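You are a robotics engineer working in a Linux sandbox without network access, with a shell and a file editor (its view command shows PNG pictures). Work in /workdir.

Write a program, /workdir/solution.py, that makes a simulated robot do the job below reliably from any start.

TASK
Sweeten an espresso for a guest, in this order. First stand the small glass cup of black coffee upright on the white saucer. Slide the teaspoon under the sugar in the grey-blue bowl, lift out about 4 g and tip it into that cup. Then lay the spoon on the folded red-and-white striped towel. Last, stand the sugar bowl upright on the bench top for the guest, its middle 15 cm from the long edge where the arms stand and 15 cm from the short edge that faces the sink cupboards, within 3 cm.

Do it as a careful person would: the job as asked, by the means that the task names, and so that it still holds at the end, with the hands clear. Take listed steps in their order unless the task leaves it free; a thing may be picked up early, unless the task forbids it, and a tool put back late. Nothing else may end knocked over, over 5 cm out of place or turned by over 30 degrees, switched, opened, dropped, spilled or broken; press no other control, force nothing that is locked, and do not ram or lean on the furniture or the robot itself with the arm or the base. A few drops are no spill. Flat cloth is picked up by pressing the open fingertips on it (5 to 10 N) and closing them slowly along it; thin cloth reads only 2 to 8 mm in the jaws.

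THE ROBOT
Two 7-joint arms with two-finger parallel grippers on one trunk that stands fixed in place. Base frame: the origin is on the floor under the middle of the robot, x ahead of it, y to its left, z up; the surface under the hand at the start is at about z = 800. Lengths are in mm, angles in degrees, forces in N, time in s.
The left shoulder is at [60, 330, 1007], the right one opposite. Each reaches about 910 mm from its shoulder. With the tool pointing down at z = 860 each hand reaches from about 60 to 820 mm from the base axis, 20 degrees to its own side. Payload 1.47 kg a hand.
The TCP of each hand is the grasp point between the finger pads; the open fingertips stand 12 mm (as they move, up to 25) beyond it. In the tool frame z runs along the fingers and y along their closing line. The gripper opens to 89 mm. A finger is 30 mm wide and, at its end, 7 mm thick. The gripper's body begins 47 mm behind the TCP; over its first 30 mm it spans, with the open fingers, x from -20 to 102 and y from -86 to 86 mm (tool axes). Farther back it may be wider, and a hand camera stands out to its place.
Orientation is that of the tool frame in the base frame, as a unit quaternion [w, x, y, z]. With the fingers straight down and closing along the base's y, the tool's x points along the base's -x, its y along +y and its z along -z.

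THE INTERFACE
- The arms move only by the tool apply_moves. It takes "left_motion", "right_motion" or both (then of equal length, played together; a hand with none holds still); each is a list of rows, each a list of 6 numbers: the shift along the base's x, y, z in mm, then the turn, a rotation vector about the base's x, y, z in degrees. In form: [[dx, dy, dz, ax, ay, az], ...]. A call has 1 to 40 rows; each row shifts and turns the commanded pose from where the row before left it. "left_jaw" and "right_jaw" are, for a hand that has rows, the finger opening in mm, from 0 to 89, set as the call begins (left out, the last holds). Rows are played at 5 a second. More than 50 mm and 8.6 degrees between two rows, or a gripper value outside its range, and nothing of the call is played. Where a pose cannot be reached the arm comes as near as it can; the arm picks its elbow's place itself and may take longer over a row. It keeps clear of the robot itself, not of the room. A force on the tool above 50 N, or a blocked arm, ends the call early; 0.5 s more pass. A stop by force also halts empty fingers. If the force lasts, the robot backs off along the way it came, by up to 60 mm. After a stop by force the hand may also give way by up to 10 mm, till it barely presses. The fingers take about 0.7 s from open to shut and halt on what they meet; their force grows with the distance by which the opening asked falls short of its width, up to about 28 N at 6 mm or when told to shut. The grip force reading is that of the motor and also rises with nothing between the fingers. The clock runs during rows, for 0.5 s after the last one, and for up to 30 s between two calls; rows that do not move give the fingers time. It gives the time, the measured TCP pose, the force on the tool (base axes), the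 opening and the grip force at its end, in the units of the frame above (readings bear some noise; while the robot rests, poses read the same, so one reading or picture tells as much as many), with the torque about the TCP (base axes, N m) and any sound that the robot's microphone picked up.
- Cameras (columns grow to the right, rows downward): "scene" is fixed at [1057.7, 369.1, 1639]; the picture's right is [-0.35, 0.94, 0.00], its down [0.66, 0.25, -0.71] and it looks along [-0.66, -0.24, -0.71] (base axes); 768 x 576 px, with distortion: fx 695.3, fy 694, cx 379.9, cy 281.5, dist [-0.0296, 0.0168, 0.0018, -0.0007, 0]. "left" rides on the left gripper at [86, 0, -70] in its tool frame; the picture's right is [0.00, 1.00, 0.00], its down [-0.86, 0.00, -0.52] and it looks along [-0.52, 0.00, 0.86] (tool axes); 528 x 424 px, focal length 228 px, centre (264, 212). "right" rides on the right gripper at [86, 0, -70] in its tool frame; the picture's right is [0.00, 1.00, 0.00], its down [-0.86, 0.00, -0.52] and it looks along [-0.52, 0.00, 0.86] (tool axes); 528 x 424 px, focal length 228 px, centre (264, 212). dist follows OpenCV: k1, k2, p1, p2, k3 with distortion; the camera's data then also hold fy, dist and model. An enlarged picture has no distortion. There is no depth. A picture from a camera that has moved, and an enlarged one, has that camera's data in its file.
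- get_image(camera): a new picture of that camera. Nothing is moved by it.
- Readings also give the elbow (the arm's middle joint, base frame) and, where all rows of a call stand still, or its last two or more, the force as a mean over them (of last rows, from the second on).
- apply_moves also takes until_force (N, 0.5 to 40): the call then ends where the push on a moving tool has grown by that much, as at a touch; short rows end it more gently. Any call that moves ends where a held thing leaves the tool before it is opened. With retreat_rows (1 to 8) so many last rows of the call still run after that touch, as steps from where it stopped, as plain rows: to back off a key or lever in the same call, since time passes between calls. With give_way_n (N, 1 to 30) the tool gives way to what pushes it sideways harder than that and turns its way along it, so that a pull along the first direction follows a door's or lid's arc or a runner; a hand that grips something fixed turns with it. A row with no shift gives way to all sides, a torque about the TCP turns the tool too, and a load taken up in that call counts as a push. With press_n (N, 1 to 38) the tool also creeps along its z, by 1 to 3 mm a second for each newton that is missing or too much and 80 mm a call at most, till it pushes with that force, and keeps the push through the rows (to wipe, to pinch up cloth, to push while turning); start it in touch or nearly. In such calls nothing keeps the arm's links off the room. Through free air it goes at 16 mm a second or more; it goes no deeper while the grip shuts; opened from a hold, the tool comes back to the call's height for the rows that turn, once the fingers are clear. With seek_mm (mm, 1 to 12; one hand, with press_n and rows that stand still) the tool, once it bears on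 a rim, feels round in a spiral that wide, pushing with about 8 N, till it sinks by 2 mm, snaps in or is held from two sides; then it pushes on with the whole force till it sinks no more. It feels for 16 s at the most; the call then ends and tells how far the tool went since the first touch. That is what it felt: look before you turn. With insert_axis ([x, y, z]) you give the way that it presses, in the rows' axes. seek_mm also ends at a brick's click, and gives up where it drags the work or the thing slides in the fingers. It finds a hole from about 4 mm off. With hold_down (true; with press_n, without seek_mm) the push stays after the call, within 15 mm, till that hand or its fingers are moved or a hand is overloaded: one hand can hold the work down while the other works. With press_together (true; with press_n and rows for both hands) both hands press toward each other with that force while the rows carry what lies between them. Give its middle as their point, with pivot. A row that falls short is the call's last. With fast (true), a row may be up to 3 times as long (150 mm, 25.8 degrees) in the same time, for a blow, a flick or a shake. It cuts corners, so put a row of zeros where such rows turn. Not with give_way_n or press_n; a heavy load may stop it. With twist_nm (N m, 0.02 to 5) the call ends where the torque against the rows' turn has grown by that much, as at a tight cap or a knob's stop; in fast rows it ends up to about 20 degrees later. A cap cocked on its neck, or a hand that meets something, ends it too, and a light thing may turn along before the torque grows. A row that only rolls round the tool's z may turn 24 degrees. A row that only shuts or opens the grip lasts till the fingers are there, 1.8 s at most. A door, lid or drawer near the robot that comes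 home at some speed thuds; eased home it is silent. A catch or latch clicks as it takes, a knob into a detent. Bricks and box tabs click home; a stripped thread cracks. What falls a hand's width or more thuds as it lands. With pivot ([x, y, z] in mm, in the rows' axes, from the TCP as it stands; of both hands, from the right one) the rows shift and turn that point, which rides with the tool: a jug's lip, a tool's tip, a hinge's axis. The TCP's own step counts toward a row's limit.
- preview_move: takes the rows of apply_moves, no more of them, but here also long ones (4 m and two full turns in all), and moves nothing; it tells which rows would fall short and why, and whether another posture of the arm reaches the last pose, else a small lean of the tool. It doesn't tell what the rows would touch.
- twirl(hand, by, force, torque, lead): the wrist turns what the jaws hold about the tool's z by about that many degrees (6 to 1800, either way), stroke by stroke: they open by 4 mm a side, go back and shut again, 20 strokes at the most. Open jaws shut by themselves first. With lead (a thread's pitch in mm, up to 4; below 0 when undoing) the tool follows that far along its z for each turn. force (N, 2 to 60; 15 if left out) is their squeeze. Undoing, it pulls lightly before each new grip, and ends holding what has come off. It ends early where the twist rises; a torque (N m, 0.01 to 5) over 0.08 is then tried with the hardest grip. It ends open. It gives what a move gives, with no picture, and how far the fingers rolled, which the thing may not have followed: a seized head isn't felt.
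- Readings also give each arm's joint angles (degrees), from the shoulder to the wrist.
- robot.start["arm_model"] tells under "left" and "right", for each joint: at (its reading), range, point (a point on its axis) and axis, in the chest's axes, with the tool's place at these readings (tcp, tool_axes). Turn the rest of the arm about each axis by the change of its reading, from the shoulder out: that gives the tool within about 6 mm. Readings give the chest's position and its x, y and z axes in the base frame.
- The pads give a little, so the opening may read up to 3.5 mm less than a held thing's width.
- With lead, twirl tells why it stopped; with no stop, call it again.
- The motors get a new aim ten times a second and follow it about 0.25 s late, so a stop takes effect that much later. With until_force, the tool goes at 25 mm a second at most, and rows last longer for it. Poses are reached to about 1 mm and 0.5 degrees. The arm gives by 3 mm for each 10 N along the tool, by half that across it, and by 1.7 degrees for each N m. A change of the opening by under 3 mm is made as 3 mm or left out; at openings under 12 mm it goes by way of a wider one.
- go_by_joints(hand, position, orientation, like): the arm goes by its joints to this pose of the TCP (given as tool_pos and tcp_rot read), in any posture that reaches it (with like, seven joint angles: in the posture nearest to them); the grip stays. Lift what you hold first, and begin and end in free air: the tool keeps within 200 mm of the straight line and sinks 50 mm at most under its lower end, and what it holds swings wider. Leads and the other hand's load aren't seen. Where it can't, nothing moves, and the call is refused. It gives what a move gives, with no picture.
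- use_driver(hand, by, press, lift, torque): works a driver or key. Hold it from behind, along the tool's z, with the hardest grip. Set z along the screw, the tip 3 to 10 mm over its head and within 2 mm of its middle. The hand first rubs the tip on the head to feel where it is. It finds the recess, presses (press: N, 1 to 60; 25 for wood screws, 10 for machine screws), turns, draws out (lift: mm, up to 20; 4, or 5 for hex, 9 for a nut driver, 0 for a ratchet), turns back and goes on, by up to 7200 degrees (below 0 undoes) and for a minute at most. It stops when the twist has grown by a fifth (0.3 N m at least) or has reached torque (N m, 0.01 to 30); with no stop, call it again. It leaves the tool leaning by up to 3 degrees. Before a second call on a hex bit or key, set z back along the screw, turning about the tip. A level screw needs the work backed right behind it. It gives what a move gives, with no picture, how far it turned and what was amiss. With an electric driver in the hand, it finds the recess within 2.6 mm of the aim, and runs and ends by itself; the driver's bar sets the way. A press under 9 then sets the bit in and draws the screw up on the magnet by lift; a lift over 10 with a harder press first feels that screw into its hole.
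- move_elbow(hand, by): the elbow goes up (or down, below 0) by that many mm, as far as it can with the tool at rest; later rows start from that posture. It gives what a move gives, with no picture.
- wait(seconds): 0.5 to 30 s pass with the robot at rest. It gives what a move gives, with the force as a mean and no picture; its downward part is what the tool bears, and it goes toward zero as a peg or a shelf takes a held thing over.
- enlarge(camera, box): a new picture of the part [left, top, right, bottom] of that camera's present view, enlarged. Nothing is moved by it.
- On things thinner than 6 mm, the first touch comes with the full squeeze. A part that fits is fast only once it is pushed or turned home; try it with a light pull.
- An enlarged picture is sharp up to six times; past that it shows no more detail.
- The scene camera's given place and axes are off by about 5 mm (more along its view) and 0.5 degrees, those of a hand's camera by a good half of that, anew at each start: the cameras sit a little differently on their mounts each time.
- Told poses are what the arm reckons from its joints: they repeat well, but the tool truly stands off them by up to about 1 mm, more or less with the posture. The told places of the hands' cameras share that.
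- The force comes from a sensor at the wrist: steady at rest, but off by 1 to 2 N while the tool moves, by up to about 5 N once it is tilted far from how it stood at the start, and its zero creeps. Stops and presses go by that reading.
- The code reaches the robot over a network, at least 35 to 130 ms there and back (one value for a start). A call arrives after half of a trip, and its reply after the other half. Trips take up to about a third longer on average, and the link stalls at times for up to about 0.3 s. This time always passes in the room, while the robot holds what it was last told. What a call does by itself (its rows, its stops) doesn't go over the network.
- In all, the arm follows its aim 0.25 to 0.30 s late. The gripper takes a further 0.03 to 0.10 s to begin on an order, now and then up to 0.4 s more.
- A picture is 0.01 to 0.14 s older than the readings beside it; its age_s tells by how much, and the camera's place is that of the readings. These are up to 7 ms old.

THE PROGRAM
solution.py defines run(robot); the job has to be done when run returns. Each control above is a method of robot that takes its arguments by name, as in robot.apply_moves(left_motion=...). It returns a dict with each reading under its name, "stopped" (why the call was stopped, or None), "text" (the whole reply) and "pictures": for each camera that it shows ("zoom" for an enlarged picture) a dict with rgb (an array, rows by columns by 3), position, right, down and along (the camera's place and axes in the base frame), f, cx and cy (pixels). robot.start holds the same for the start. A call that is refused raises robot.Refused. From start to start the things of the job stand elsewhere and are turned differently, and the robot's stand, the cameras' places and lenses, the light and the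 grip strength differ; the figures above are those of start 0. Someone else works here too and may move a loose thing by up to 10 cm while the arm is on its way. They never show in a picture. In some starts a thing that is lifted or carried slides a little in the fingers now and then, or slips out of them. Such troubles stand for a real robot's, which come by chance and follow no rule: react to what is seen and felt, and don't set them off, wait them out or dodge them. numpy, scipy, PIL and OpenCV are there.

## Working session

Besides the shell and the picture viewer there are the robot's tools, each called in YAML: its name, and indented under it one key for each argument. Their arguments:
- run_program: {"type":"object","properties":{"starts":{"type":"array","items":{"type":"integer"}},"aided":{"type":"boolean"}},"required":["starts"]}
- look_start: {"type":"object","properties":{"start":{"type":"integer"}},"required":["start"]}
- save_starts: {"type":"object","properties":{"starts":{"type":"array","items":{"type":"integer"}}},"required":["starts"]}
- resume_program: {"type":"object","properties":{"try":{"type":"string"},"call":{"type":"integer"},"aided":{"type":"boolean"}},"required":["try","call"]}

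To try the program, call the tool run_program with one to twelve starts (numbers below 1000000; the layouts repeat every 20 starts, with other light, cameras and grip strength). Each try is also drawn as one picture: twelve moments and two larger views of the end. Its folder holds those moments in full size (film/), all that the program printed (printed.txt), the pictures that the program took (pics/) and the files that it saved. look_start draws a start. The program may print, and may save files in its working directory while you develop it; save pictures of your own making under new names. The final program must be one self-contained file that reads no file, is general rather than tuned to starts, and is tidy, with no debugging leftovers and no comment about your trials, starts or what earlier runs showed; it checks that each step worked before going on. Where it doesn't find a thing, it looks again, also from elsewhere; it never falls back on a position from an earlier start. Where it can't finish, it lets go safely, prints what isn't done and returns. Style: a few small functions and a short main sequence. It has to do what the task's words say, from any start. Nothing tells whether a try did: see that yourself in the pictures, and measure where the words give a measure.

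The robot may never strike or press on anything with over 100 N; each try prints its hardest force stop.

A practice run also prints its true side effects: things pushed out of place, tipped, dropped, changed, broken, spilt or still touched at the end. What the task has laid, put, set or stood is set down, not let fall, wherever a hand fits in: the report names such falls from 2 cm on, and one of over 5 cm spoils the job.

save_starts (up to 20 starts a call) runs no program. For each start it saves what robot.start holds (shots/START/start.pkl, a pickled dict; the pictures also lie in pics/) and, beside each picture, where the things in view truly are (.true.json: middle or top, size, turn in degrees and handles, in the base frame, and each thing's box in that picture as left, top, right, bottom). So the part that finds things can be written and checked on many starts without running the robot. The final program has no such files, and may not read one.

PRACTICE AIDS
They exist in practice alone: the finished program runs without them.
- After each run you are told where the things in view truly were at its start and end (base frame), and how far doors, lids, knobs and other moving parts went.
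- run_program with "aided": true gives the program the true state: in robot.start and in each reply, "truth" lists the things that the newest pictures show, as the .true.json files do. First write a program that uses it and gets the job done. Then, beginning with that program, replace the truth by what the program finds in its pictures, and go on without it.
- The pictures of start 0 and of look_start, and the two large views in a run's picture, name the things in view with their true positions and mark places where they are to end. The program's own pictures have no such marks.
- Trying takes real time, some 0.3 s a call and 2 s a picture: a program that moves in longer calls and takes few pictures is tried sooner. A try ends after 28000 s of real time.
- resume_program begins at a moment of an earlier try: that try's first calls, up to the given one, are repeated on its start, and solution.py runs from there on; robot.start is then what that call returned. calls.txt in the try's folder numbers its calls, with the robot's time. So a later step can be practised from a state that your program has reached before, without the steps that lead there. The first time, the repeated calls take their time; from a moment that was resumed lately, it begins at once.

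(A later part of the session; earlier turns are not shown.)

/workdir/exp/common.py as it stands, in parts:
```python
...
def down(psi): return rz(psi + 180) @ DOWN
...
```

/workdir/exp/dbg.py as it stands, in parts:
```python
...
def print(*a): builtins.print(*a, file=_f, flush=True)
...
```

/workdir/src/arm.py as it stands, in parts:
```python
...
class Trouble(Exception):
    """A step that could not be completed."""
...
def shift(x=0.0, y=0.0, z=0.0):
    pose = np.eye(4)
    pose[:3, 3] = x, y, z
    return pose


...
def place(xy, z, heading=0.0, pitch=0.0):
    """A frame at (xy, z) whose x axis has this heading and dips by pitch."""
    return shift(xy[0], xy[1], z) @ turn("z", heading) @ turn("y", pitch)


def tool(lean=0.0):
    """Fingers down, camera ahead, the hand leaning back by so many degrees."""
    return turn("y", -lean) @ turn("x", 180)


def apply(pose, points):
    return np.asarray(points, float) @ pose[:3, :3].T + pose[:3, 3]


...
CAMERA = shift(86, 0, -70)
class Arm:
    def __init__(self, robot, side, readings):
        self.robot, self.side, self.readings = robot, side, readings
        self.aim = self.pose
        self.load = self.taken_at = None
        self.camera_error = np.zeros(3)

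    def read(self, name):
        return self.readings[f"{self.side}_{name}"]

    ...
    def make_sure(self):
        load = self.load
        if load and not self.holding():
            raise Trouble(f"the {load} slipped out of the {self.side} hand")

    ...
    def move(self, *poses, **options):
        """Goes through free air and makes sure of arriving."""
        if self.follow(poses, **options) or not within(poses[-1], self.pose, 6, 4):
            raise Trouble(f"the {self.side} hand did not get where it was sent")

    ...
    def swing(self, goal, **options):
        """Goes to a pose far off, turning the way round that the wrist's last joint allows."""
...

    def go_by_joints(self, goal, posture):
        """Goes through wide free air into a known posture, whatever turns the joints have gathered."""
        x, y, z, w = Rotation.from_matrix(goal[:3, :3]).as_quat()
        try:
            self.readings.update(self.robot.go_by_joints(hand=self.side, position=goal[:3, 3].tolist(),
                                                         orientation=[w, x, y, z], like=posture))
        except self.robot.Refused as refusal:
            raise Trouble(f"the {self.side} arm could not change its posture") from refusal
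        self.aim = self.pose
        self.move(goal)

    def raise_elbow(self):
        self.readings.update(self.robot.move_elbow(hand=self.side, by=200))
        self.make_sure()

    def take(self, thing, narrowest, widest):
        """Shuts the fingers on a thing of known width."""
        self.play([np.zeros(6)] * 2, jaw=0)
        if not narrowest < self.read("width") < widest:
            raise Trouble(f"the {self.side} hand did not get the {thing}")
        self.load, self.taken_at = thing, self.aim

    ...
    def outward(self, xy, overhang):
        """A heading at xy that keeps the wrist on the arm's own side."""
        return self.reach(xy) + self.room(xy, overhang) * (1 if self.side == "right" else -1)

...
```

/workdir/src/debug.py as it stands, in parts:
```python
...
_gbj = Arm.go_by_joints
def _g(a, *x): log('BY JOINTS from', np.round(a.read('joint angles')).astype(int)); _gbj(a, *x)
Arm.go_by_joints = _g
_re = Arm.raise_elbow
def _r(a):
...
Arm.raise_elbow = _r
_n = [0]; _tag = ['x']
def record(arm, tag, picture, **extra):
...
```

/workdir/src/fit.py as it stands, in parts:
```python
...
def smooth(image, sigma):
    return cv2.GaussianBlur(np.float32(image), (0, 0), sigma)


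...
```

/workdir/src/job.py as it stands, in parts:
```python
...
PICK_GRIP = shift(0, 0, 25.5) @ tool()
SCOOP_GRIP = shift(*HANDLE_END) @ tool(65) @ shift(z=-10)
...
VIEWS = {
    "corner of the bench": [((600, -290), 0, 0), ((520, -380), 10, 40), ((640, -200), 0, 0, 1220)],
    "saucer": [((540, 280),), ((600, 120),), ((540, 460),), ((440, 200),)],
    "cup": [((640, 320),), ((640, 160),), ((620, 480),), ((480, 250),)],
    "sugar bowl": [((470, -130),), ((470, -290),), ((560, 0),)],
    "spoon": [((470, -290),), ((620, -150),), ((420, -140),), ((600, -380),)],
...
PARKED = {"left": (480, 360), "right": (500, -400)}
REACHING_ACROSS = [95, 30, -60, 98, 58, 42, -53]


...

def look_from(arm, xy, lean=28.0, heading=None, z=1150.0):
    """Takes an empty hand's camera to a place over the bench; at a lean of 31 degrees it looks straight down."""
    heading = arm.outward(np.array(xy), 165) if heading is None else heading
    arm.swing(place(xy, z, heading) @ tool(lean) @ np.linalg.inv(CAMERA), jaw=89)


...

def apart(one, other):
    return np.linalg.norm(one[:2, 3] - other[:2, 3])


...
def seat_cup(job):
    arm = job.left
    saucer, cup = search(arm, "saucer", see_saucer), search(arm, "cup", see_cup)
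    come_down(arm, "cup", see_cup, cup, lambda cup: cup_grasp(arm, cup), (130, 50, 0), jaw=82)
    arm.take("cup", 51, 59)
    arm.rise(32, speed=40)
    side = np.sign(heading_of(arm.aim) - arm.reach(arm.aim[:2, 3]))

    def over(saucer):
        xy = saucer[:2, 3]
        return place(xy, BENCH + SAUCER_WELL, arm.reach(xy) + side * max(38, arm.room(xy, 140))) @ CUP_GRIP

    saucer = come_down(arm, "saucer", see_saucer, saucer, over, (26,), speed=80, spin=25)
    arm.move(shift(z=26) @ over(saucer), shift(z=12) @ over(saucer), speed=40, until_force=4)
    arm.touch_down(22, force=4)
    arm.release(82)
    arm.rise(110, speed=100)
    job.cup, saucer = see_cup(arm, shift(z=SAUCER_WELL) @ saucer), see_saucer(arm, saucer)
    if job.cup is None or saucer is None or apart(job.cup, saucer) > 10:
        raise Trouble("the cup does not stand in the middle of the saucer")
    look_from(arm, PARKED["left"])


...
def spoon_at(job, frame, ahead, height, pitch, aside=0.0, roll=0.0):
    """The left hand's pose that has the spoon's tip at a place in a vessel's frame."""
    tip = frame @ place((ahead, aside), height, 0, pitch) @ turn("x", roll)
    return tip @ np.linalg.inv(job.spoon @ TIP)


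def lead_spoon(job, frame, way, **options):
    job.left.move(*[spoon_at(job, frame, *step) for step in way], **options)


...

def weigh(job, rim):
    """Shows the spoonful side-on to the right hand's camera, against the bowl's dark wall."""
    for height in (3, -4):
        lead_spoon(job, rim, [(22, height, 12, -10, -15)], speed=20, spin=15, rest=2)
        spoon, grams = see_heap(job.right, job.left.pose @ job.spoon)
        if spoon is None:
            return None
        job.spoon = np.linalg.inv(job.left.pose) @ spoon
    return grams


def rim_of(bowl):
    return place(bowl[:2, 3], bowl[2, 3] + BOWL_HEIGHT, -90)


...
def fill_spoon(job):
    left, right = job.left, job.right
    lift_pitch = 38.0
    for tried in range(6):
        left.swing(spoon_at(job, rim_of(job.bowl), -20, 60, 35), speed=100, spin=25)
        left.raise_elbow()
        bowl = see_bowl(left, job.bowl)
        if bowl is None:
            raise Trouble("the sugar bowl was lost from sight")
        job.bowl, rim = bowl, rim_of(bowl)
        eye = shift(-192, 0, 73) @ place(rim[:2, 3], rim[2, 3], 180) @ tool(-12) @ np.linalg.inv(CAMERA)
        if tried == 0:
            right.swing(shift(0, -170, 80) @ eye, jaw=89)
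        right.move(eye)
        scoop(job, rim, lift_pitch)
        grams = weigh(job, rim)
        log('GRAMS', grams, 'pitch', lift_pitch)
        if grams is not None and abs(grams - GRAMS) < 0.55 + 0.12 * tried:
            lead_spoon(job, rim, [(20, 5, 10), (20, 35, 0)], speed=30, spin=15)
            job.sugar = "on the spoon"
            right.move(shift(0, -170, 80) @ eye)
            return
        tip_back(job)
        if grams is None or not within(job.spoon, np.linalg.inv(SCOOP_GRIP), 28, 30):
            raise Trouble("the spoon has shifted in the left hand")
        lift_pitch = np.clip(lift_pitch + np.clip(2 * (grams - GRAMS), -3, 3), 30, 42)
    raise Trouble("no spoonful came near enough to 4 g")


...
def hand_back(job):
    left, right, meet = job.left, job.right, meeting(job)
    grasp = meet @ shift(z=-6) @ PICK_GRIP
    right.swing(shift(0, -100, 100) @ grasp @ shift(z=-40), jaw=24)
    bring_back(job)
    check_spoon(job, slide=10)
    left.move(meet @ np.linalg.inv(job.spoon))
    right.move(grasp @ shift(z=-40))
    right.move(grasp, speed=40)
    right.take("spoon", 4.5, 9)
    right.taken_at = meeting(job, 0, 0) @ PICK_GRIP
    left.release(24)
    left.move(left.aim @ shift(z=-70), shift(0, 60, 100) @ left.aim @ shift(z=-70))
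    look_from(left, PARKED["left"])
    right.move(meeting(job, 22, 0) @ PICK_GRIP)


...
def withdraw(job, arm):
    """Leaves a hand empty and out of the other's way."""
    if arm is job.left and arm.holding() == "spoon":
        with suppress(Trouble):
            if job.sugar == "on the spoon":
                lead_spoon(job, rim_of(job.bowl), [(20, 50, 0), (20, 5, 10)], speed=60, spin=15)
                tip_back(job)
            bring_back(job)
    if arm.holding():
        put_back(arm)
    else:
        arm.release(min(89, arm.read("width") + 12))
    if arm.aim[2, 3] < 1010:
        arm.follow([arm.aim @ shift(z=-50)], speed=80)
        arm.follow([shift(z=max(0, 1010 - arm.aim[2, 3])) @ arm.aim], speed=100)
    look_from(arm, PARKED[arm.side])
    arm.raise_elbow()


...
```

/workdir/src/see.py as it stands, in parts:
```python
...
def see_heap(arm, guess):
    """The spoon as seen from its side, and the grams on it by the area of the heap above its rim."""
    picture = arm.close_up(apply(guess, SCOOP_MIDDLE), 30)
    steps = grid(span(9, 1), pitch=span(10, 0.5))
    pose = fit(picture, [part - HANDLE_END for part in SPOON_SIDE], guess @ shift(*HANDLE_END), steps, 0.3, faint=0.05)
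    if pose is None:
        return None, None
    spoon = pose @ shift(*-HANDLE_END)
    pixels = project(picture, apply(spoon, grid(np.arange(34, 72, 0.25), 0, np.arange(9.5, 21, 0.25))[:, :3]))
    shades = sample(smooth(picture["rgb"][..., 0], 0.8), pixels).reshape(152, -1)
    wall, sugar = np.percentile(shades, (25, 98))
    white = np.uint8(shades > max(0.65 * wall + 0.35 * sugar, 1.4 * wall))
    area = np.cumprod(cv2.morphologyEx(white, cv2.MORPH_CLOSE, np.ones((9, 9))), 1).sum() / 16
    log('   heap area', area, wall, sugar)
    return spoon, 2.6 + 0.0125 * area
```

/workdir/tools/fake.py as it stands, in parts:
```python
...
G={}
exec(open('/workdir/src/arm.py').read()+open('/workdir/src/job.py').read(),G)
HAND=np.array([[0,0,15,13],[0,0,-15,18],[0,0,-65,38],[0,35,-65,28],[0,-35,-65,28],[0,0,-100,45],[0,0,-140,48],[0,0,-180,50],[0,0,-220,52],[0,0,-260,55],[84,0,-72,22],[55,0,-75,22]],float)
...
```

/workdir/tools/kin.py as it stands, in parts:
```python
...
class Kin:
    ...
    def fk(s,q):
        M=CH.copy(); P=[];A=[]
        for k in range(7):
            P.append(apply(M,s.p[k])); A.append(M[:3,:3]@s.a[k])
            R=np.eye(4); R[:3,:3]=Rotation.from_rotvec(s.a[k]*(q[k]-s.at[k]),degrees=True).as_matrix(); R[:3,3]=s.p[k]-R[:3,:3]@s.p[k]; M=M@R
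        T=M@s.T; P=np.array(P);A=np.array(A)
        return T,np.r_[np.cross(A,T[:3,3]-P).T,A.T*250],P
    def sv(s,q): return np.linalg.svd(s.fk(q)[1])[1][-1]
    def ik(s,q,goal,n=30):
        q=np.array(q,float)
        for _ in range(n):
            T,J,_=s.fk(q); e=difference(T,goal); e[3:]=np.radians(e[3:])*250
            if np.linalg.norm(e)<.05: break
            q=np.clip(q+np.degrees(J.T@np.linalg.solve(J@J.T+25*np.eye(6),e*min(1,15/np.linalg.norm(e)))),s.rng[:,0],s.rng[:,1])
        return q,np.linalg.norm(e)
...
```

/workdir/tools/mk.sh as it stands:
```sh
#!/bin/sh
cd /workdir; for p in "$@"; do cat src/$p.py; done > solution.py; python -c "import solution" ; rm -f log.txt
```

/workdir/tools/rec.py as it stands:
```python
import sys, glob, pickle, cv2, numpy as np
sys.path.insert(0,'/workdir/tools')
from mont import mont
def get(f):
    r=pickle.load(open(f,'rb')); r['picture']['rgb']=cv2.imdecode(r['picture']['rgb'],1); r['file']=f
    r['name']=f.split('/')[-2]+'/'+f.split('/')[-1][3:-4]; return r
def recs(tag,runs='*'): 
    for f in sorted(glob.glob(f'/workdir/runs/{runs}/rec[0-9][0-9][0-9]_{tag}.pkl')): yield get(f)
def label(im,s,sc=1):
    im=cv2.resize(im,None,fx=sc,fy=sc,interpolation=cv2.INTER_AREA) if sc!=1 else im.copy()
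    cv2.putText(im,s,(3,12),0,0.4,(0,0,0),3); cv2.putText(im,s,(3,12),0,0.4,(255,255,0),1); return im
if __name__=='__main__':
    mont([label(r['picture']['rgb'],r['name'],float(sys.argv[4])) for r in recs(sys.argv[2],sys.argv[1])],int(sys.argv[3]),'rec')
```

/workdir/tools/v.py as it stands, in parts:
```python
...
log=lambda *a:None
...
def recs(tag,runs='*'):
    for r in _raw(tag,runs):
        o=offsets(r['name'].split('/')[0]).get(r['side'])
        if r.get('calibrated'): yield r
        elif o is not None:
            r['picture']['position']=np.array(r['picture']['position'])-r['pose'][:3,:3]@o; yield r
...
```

View /workdir/view/a.png

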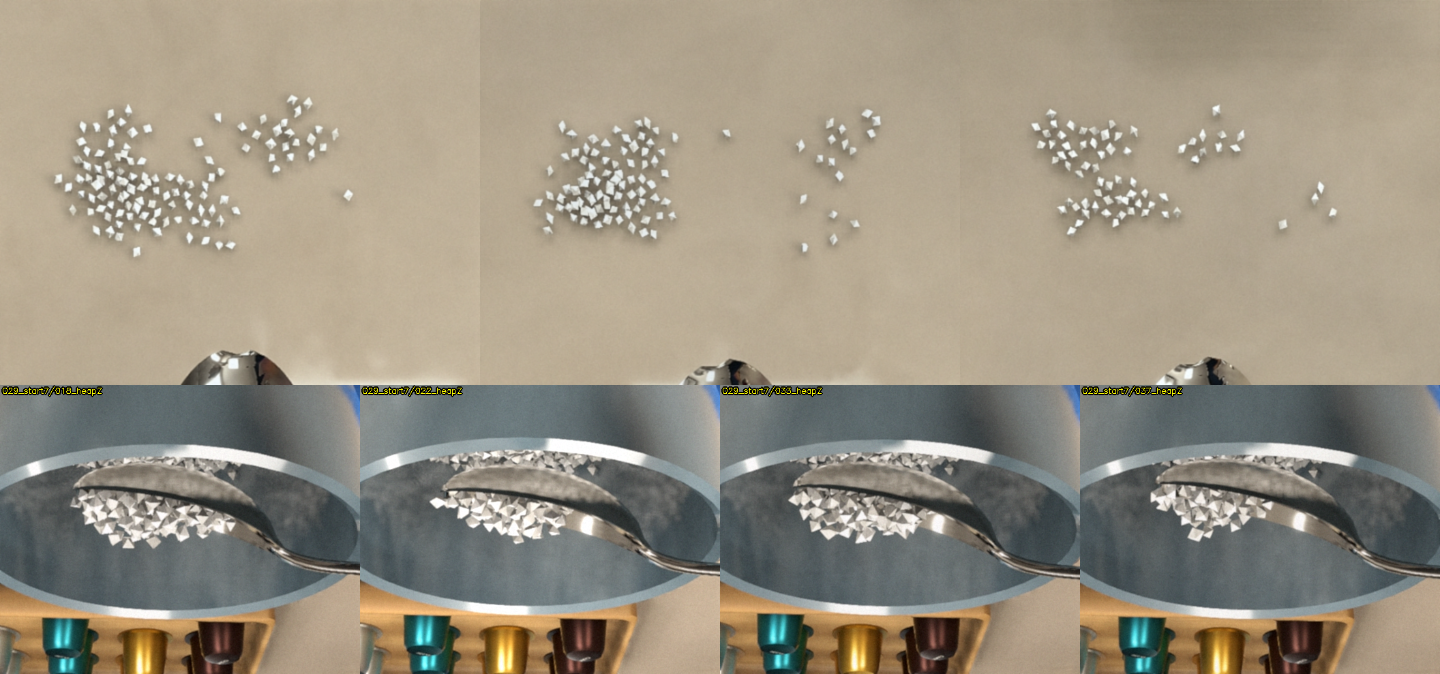

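```bash
cd /workdir; cat > exp/h4.py <<'EOF'
exec(open('/workdir/tools/v.py').read())
out=[]
for r in recs('countZ',sys.argv[1]):
    im=cv2.resize(r['picture']['rgb'][90:300,40:410],None,fx=2,fy=2,interpolation=cv2.INTER_CUBIC); g=np.log(im[...,2]+5.)
    d=smooth(g,3.6)-smooth(g,9); pk=(d==cv2.dilate(d,cv2.getStructuringElement(2,(13,13))))&(d>0.02)
    print(r['name'],pk.sum())
    for y,x in zip(*np.nonzero(pk)): cv2.circle(im,(int(x),int(y)),2,(255,0,0),-1)
    out.append(im)
out+=[out[0]*0]*4
cv2.imwrite('/workdir/view/a.png',np.vstack([np.hstack(out[:2]),np.hstack(out[2:4])])[...,::-1])
EOF
python exp/h4.py 029_start7
```

```text
029_start7/019_countZ 122
029_start7/034_countZ 101
029_start7/038_countZ 75
```

View /workdir/view/a.png

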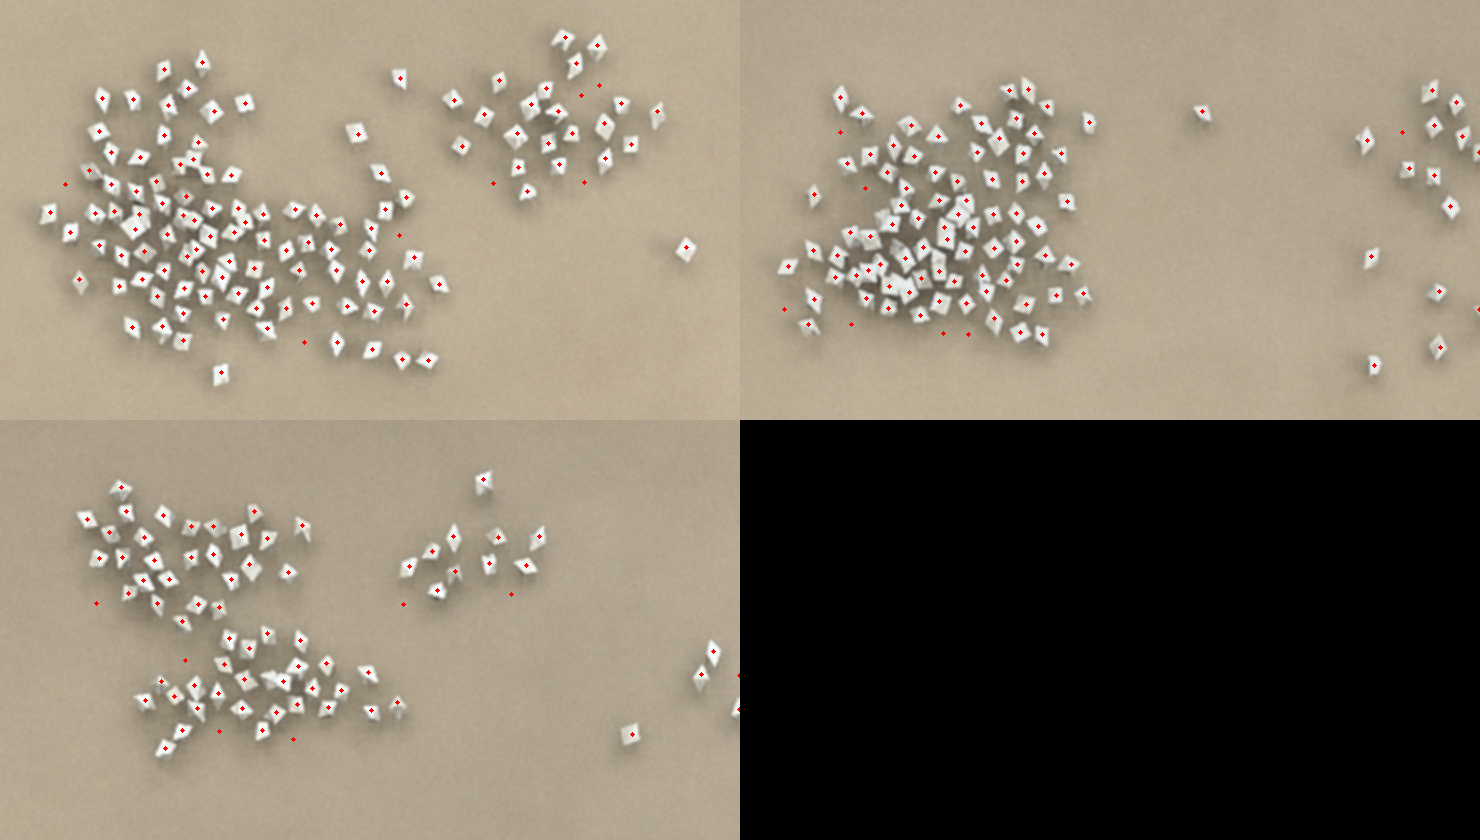

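```bash
cd /workdir; cat > exp/k2.py <<'EOF'
import sys; sys.path.insert(0,'/workdir/tools')
from kin import *
log=lambda*a:0
exec(''.join(open(f'/workdir/src/{p}.py').read() for p in('arm','fit','see','job')))
K=Kin('left'); R=Kin('right')
class J: spoon=np.linalg.inv(SCOOP_GRIP)
def path(K,q0,q1,P):
    pts=np.array([apply(K.fk(q0+(q1-q0)*t)[0],P) for t in np.linspace(0,1,9)]); return pts
tip=apply(J.spoon,(70,0,10))
for b in [(400,0),(450,-50),(500,-100)]:
    g=spoon_at(J,place(b,912,-90),-20,60,35)
    q1,e=K.ik([40,-15,-15,125,20,60,-70],g,200); print(b,'goal',q1,K.fk(q1)[2][3,2].round(),round(K.sv(q1)))
    for q in ([87,-26,-57,124,3,55,-62],[120,38,-118,120,61,87,-103],[105,-50,-70,130,0,50,-60]):
        q0,_=K.ik(q,g,200); p=path(K,q0,q1,tip); print('   ',q0,(p-p[0]).min(0),(p-p[0]).max(0))
    eye=shift(0,-170,80)@shift(-192,0,73)@place(b,912,180)@tool(-12)@np.linalg.inv(CAMERA)
    q1,e=R.ik([45,-40,-15,145,-20,70,-140],eye,200); print(' eye',q1,e)
    m=shift(0,-100,100)@place(np.array(b)+(30,-230),838,-65,28)@PICK_GRIP@shift(z=-40)
    q0,e=R.ik([20,13,-45,101,26,93,35],m,200); print(path(R,q0,q1,(0,0,0)).round().astype(int).tolist())
for s,k,q in(('left',K,[20,-35,-30,135,5,58,-60]),('right',R,[13,-31,-30,136,8,52,-52])):
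    a=Arm.__new__(Arm); a.side=s; g=place(PARKED[s],1150,a.outward(np.array(PARKED[s]),165))@tool(28)@np.linalg.inv(CAMERA); print(s,k.ik(q,g,100))
EOF
python exp/k2.py
```

```text
(400, 0) goal [ 38.5 -26.6 -19.2 134.9  22.4  61.3 -78.9] 1291.0 116
    [ 74.4 -40.2 -47.2 135.8  -3.3  57.6 -57.9] [-0.8  0.  -0. ] [ 0.1  5.9 10.2]
    [ 127.2   43.6 -131.6  130.    59.8   92.9 -108.6] [ -58.3   -4.1 -157.7] [ 0.  44.2  0. ]
    [ 81.9 -46.1 -51.8 135.5 -12.   58.6 -50.8] [-2.4 -0.  -0. ] [ 0.   9.7 17. ]
 eye [  48.8  -46.3   -7.9  149.1  -14.9   68.6 -132.6] 0.0004768322342836699
[[443, -358, 996], [428, -323, 997], [411, -292, 998], [393, -264, 1000], [375, -239, 1003], [356, -218, 1005], [339, -199, 1008], [322, -184, 1011], [307, -170, 1014]]
(450, -50) goal [ 41.1 -13.1 -18.5 123.9  27.5  59.3 -79.7] 1304.0 109
    [ 87.6 -26.6 -57.7 125.1   4.3  54.1 -62.3] [ 0. -0. -0.] [ 1.4  5.6 17.3]
    [ 119.1   36.6 -117.3  119.8   62.    86.7 -102.9] [ -27.5   -0.  -124.7] [ 1.5 33.   0. ]
    [ 97.6 -35.8 -63.8 125.   -8.7  54.5 -52.3] [-0.8 -0.  -0. ] [ 2.  12.1 33.5]
 eye [  45.1  -43.9  -16.8  147.   -19.5   66.3 -141.8] 7.424677751804297e-05
[[493, -408, 996], [475, -379, 998], [457, -351, 1000], [438, -325, 1001], [420, -301, 1003], [403, -279, 1005], [387, -258, 1008], [371, -239, 1011], [357, -220, 1014]]
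(500, -100) goal [ 41.8   0.1 -17.5 110.7  31.8  60.  -79.7] 1300.0 103
    [115.9  -6.9 -88.3 111.4  23.6  56.9 -74.2] [ 0. -0. -0.] [ 1.2  0.8 18. ]
    [103.9  32.  -98.2 107.3  62.5  82.1 -97.1] [ -7.5  -0.  -79.3] [ 2.5 22.4  0. ]
    [120.6 -29.1 -83.4 112.2  -5.4  53.5 -53.9] [-1. -0.  0.] [ 4.8 15.8 72.8]
 eye [  43.   -38.6  -25.8  142.4  -22.5   63.3 -150.8] 0.0037054332396783602
[[543, -458, 996], [524, -437, 1006], [505, -416, 1013], [486, -395, 1016], [468, -373, 1017], [451, -350, 1016], [436, -325, 1015], [422, -299, 1015], [407, -270, 1014]]
left (array([ 19.6, -33.1, -34.2, 135.8,   6.8,  57.5, -61.5]), np.float64(9.93236633358223e-05))
right (array([ 12.7, -30.6, -30.5, 136.2,   7.4,  52.1, -52.8]), np.float64(4.729179919675492e-05))
```

```bash
cd /workdir; python - <<'EOF'
s=open('src/arm.py').read()
a=s.index('    def raise_elbow'); b=s.index('    def take(')
s=s[:a]+s[b:]
s=s.replace('''    def go_by_joints(self, goal, posture):''','''    def go_by_joints(self, goal, posture, **options):''').replace('''        self.aim = self.pose
        self.move(goal)''','''        self.aim = self.pose
        self.make_sure()
        self.move(goal, **options)''')
open('src/arm.py','w').write(s)
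s=open('src/debug.py').read()
a=s.index('_re = Arm.raise'); b=s.index('_n = [0];')
s=s[:a]+s[b:]
s=s.replace("def _g(a, *x): log('BY JOINTS from', np.round(a.read('joint angles')).astype(int)); _gbj(a, *x)","def _g(a, *x, **o): log('BY JOINTS from', np.round(a.read('joint angles')).astype(int)); _gbj(a, *x, **o)")
open('src/debug.py','w').write(s)
s=open('src/see.py').read()
s=s.replace("2.6 + 0.0125 * area","1.0 + 0.0225 * area")
open('src/see.py','w').write(s)
s=open('src/job.py').read()
s=s.replace('''REACHING_ACROSS = [95, 30, -60, 98, 58, 42, -53]
''','''RESTING = {"left": [20, -33, -34, 136, 7, 58, -62], "right": [13, -31, -31, 136, 7, 52, -53]}
REACHING_ACROSS = [95, 30, -60, 98, 58, 42, -53]
SCOOPING = [41, -13, -19, 124, 28, 59, -80]
WATCHING = [45, -44, -17, 147, -20, 66, -142]
''')
a=s.index('def look_from'); b=s.index('def apart')
s=s[:a]+'''def viewpoint(arm, xy, lean=28.0, heading=None, z=1150.0):
    """The hand's pose that has its camera over a place; at a lean of 31 degrees it looks straight down."""
    heading = arm.outward(np.array(xy), 165) if heading is None else heading
    return place(xy, z, heading) @ tool(lean) @ np.linalg.inv(CAMERA)


def park(arm):
    with suppress(Trouble):
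        arm.swing(viewpoint(arm, PARKED[arm.side]), jaw=89)
    arm.go_by_joints(viewpoint(arm, PARKED[arm.side]), RESTING[arm.side])


def search(arm, thing, see):
    for view in VIEWS[thing]:
        arm.swing(viewpoint(arm, *view), jaw=89)
        found = see(arm)
        if found is not None:
            return found
    raise Trouble(f"the {thing} was not found")


'''+s[b:]
s=s.replace('''    look_from(arm, PARKED["left"])''','    park(arm)').replace('''    look_from(left, PARKED["left"])''','    park(left)')
s=s.replace('''    look_from(arm, PARKED[arm.side])
    arm.raise_elbow()
''','''    park(arm)
''')
a=s.index('def weigh'); b=s.index('def rim_of')
s=s[:a]+'''def weigh(job, rim):
    """Shows the spoonful side-on to the right hand's camera, against the bowl's dark wall."""
    readings = []
    for height in (3, -4):
        lead_spoon(job, rim, [(22, height, 12, -10, -15)], speed=20, spin=15, rest=2)
        spoon, grams = see_heap(job.right, job.left.pose @ job.spoon)
        if spoon is None:
            return None
        job.spoon = np.linalg.inv(job.left.pose) @ spoon
        readings.append(grams)
    return np.mean(readings)


'''+s[b:]
s=s.replace('''        left.swing(spoon_at(job, rim_of(job.bowl), -20, 60, 35), speed=100, spin=25)
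        left.raise_elbow()
''','''        above = spoon_at(job, rim_of(job.bowl), -20, 60, 35)
        left.swing(above, speed=100, spin=25)
        if tried == 0:
            left.go_by_joints(above, SCOOPING)
''')
s=s.replace('''            right.swing(shift(0, -170, 80) @ eye, jaw=89)''','''            right.go_by_joints(shift(0, -170, 80) @ eye, WATCHING, jaw=89)''')
s=s.replace("< 0.55 + 0.12 * tried","< 0.6 + 0.1 * tried").replace("lift_pitch = 38.0","lift_pitch = 37.5")
open('src/job.py','w').write(s)
EOF
grep -n "look_from\|raise_elbow" src/*.py; tools/mk.sh arm fit see debug job
cat > tools/sum.py <<'EOF'
import sys,glob,re,numpy as np
for d in sorted(glob.glob(f'/workdir/runs/{sys.argv[1]}*')):
    L=open(d+'/log.txt').read().split('\n'); J={'l':[],'r':[]}; ev=[]; last={}
    for l in L:
        m=re.match(r'\s+([\d.]+) ([lr]) (\[.*?\]) h .*? w \S+ \[(.*?)\] ez (\d+)',l)
        if m: J[m[2]].append([*map(int,m[4].split()),int(m[5])]); last=m
        if l.startswith('GRAMS'): ev.append(l.split()[1][:4]+'g')
        if l.startswith('TROUBLE'): ev.append(f'[{last[1]}s {last[2]} {last[3]} {l[8:]}]')
    o=''
    for k,v in J.items():
        v=np.array(v); o+=f' {k}: J1 {np.abs(v[:,0]).max()} J7 {np.abs(v[:,6]).max()} J6min {v[:,5].min()} ez {v[:,7].min()}'
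    print(d.split('/')[-1],o,' '.join(ev))
EOF
```

```text
src/benchpour.py:10:        L.swing(spoon_at(job, rim_of(job.bowl), -20, 60, 35), speed=100, spin=25); L.raise_elbow()
```

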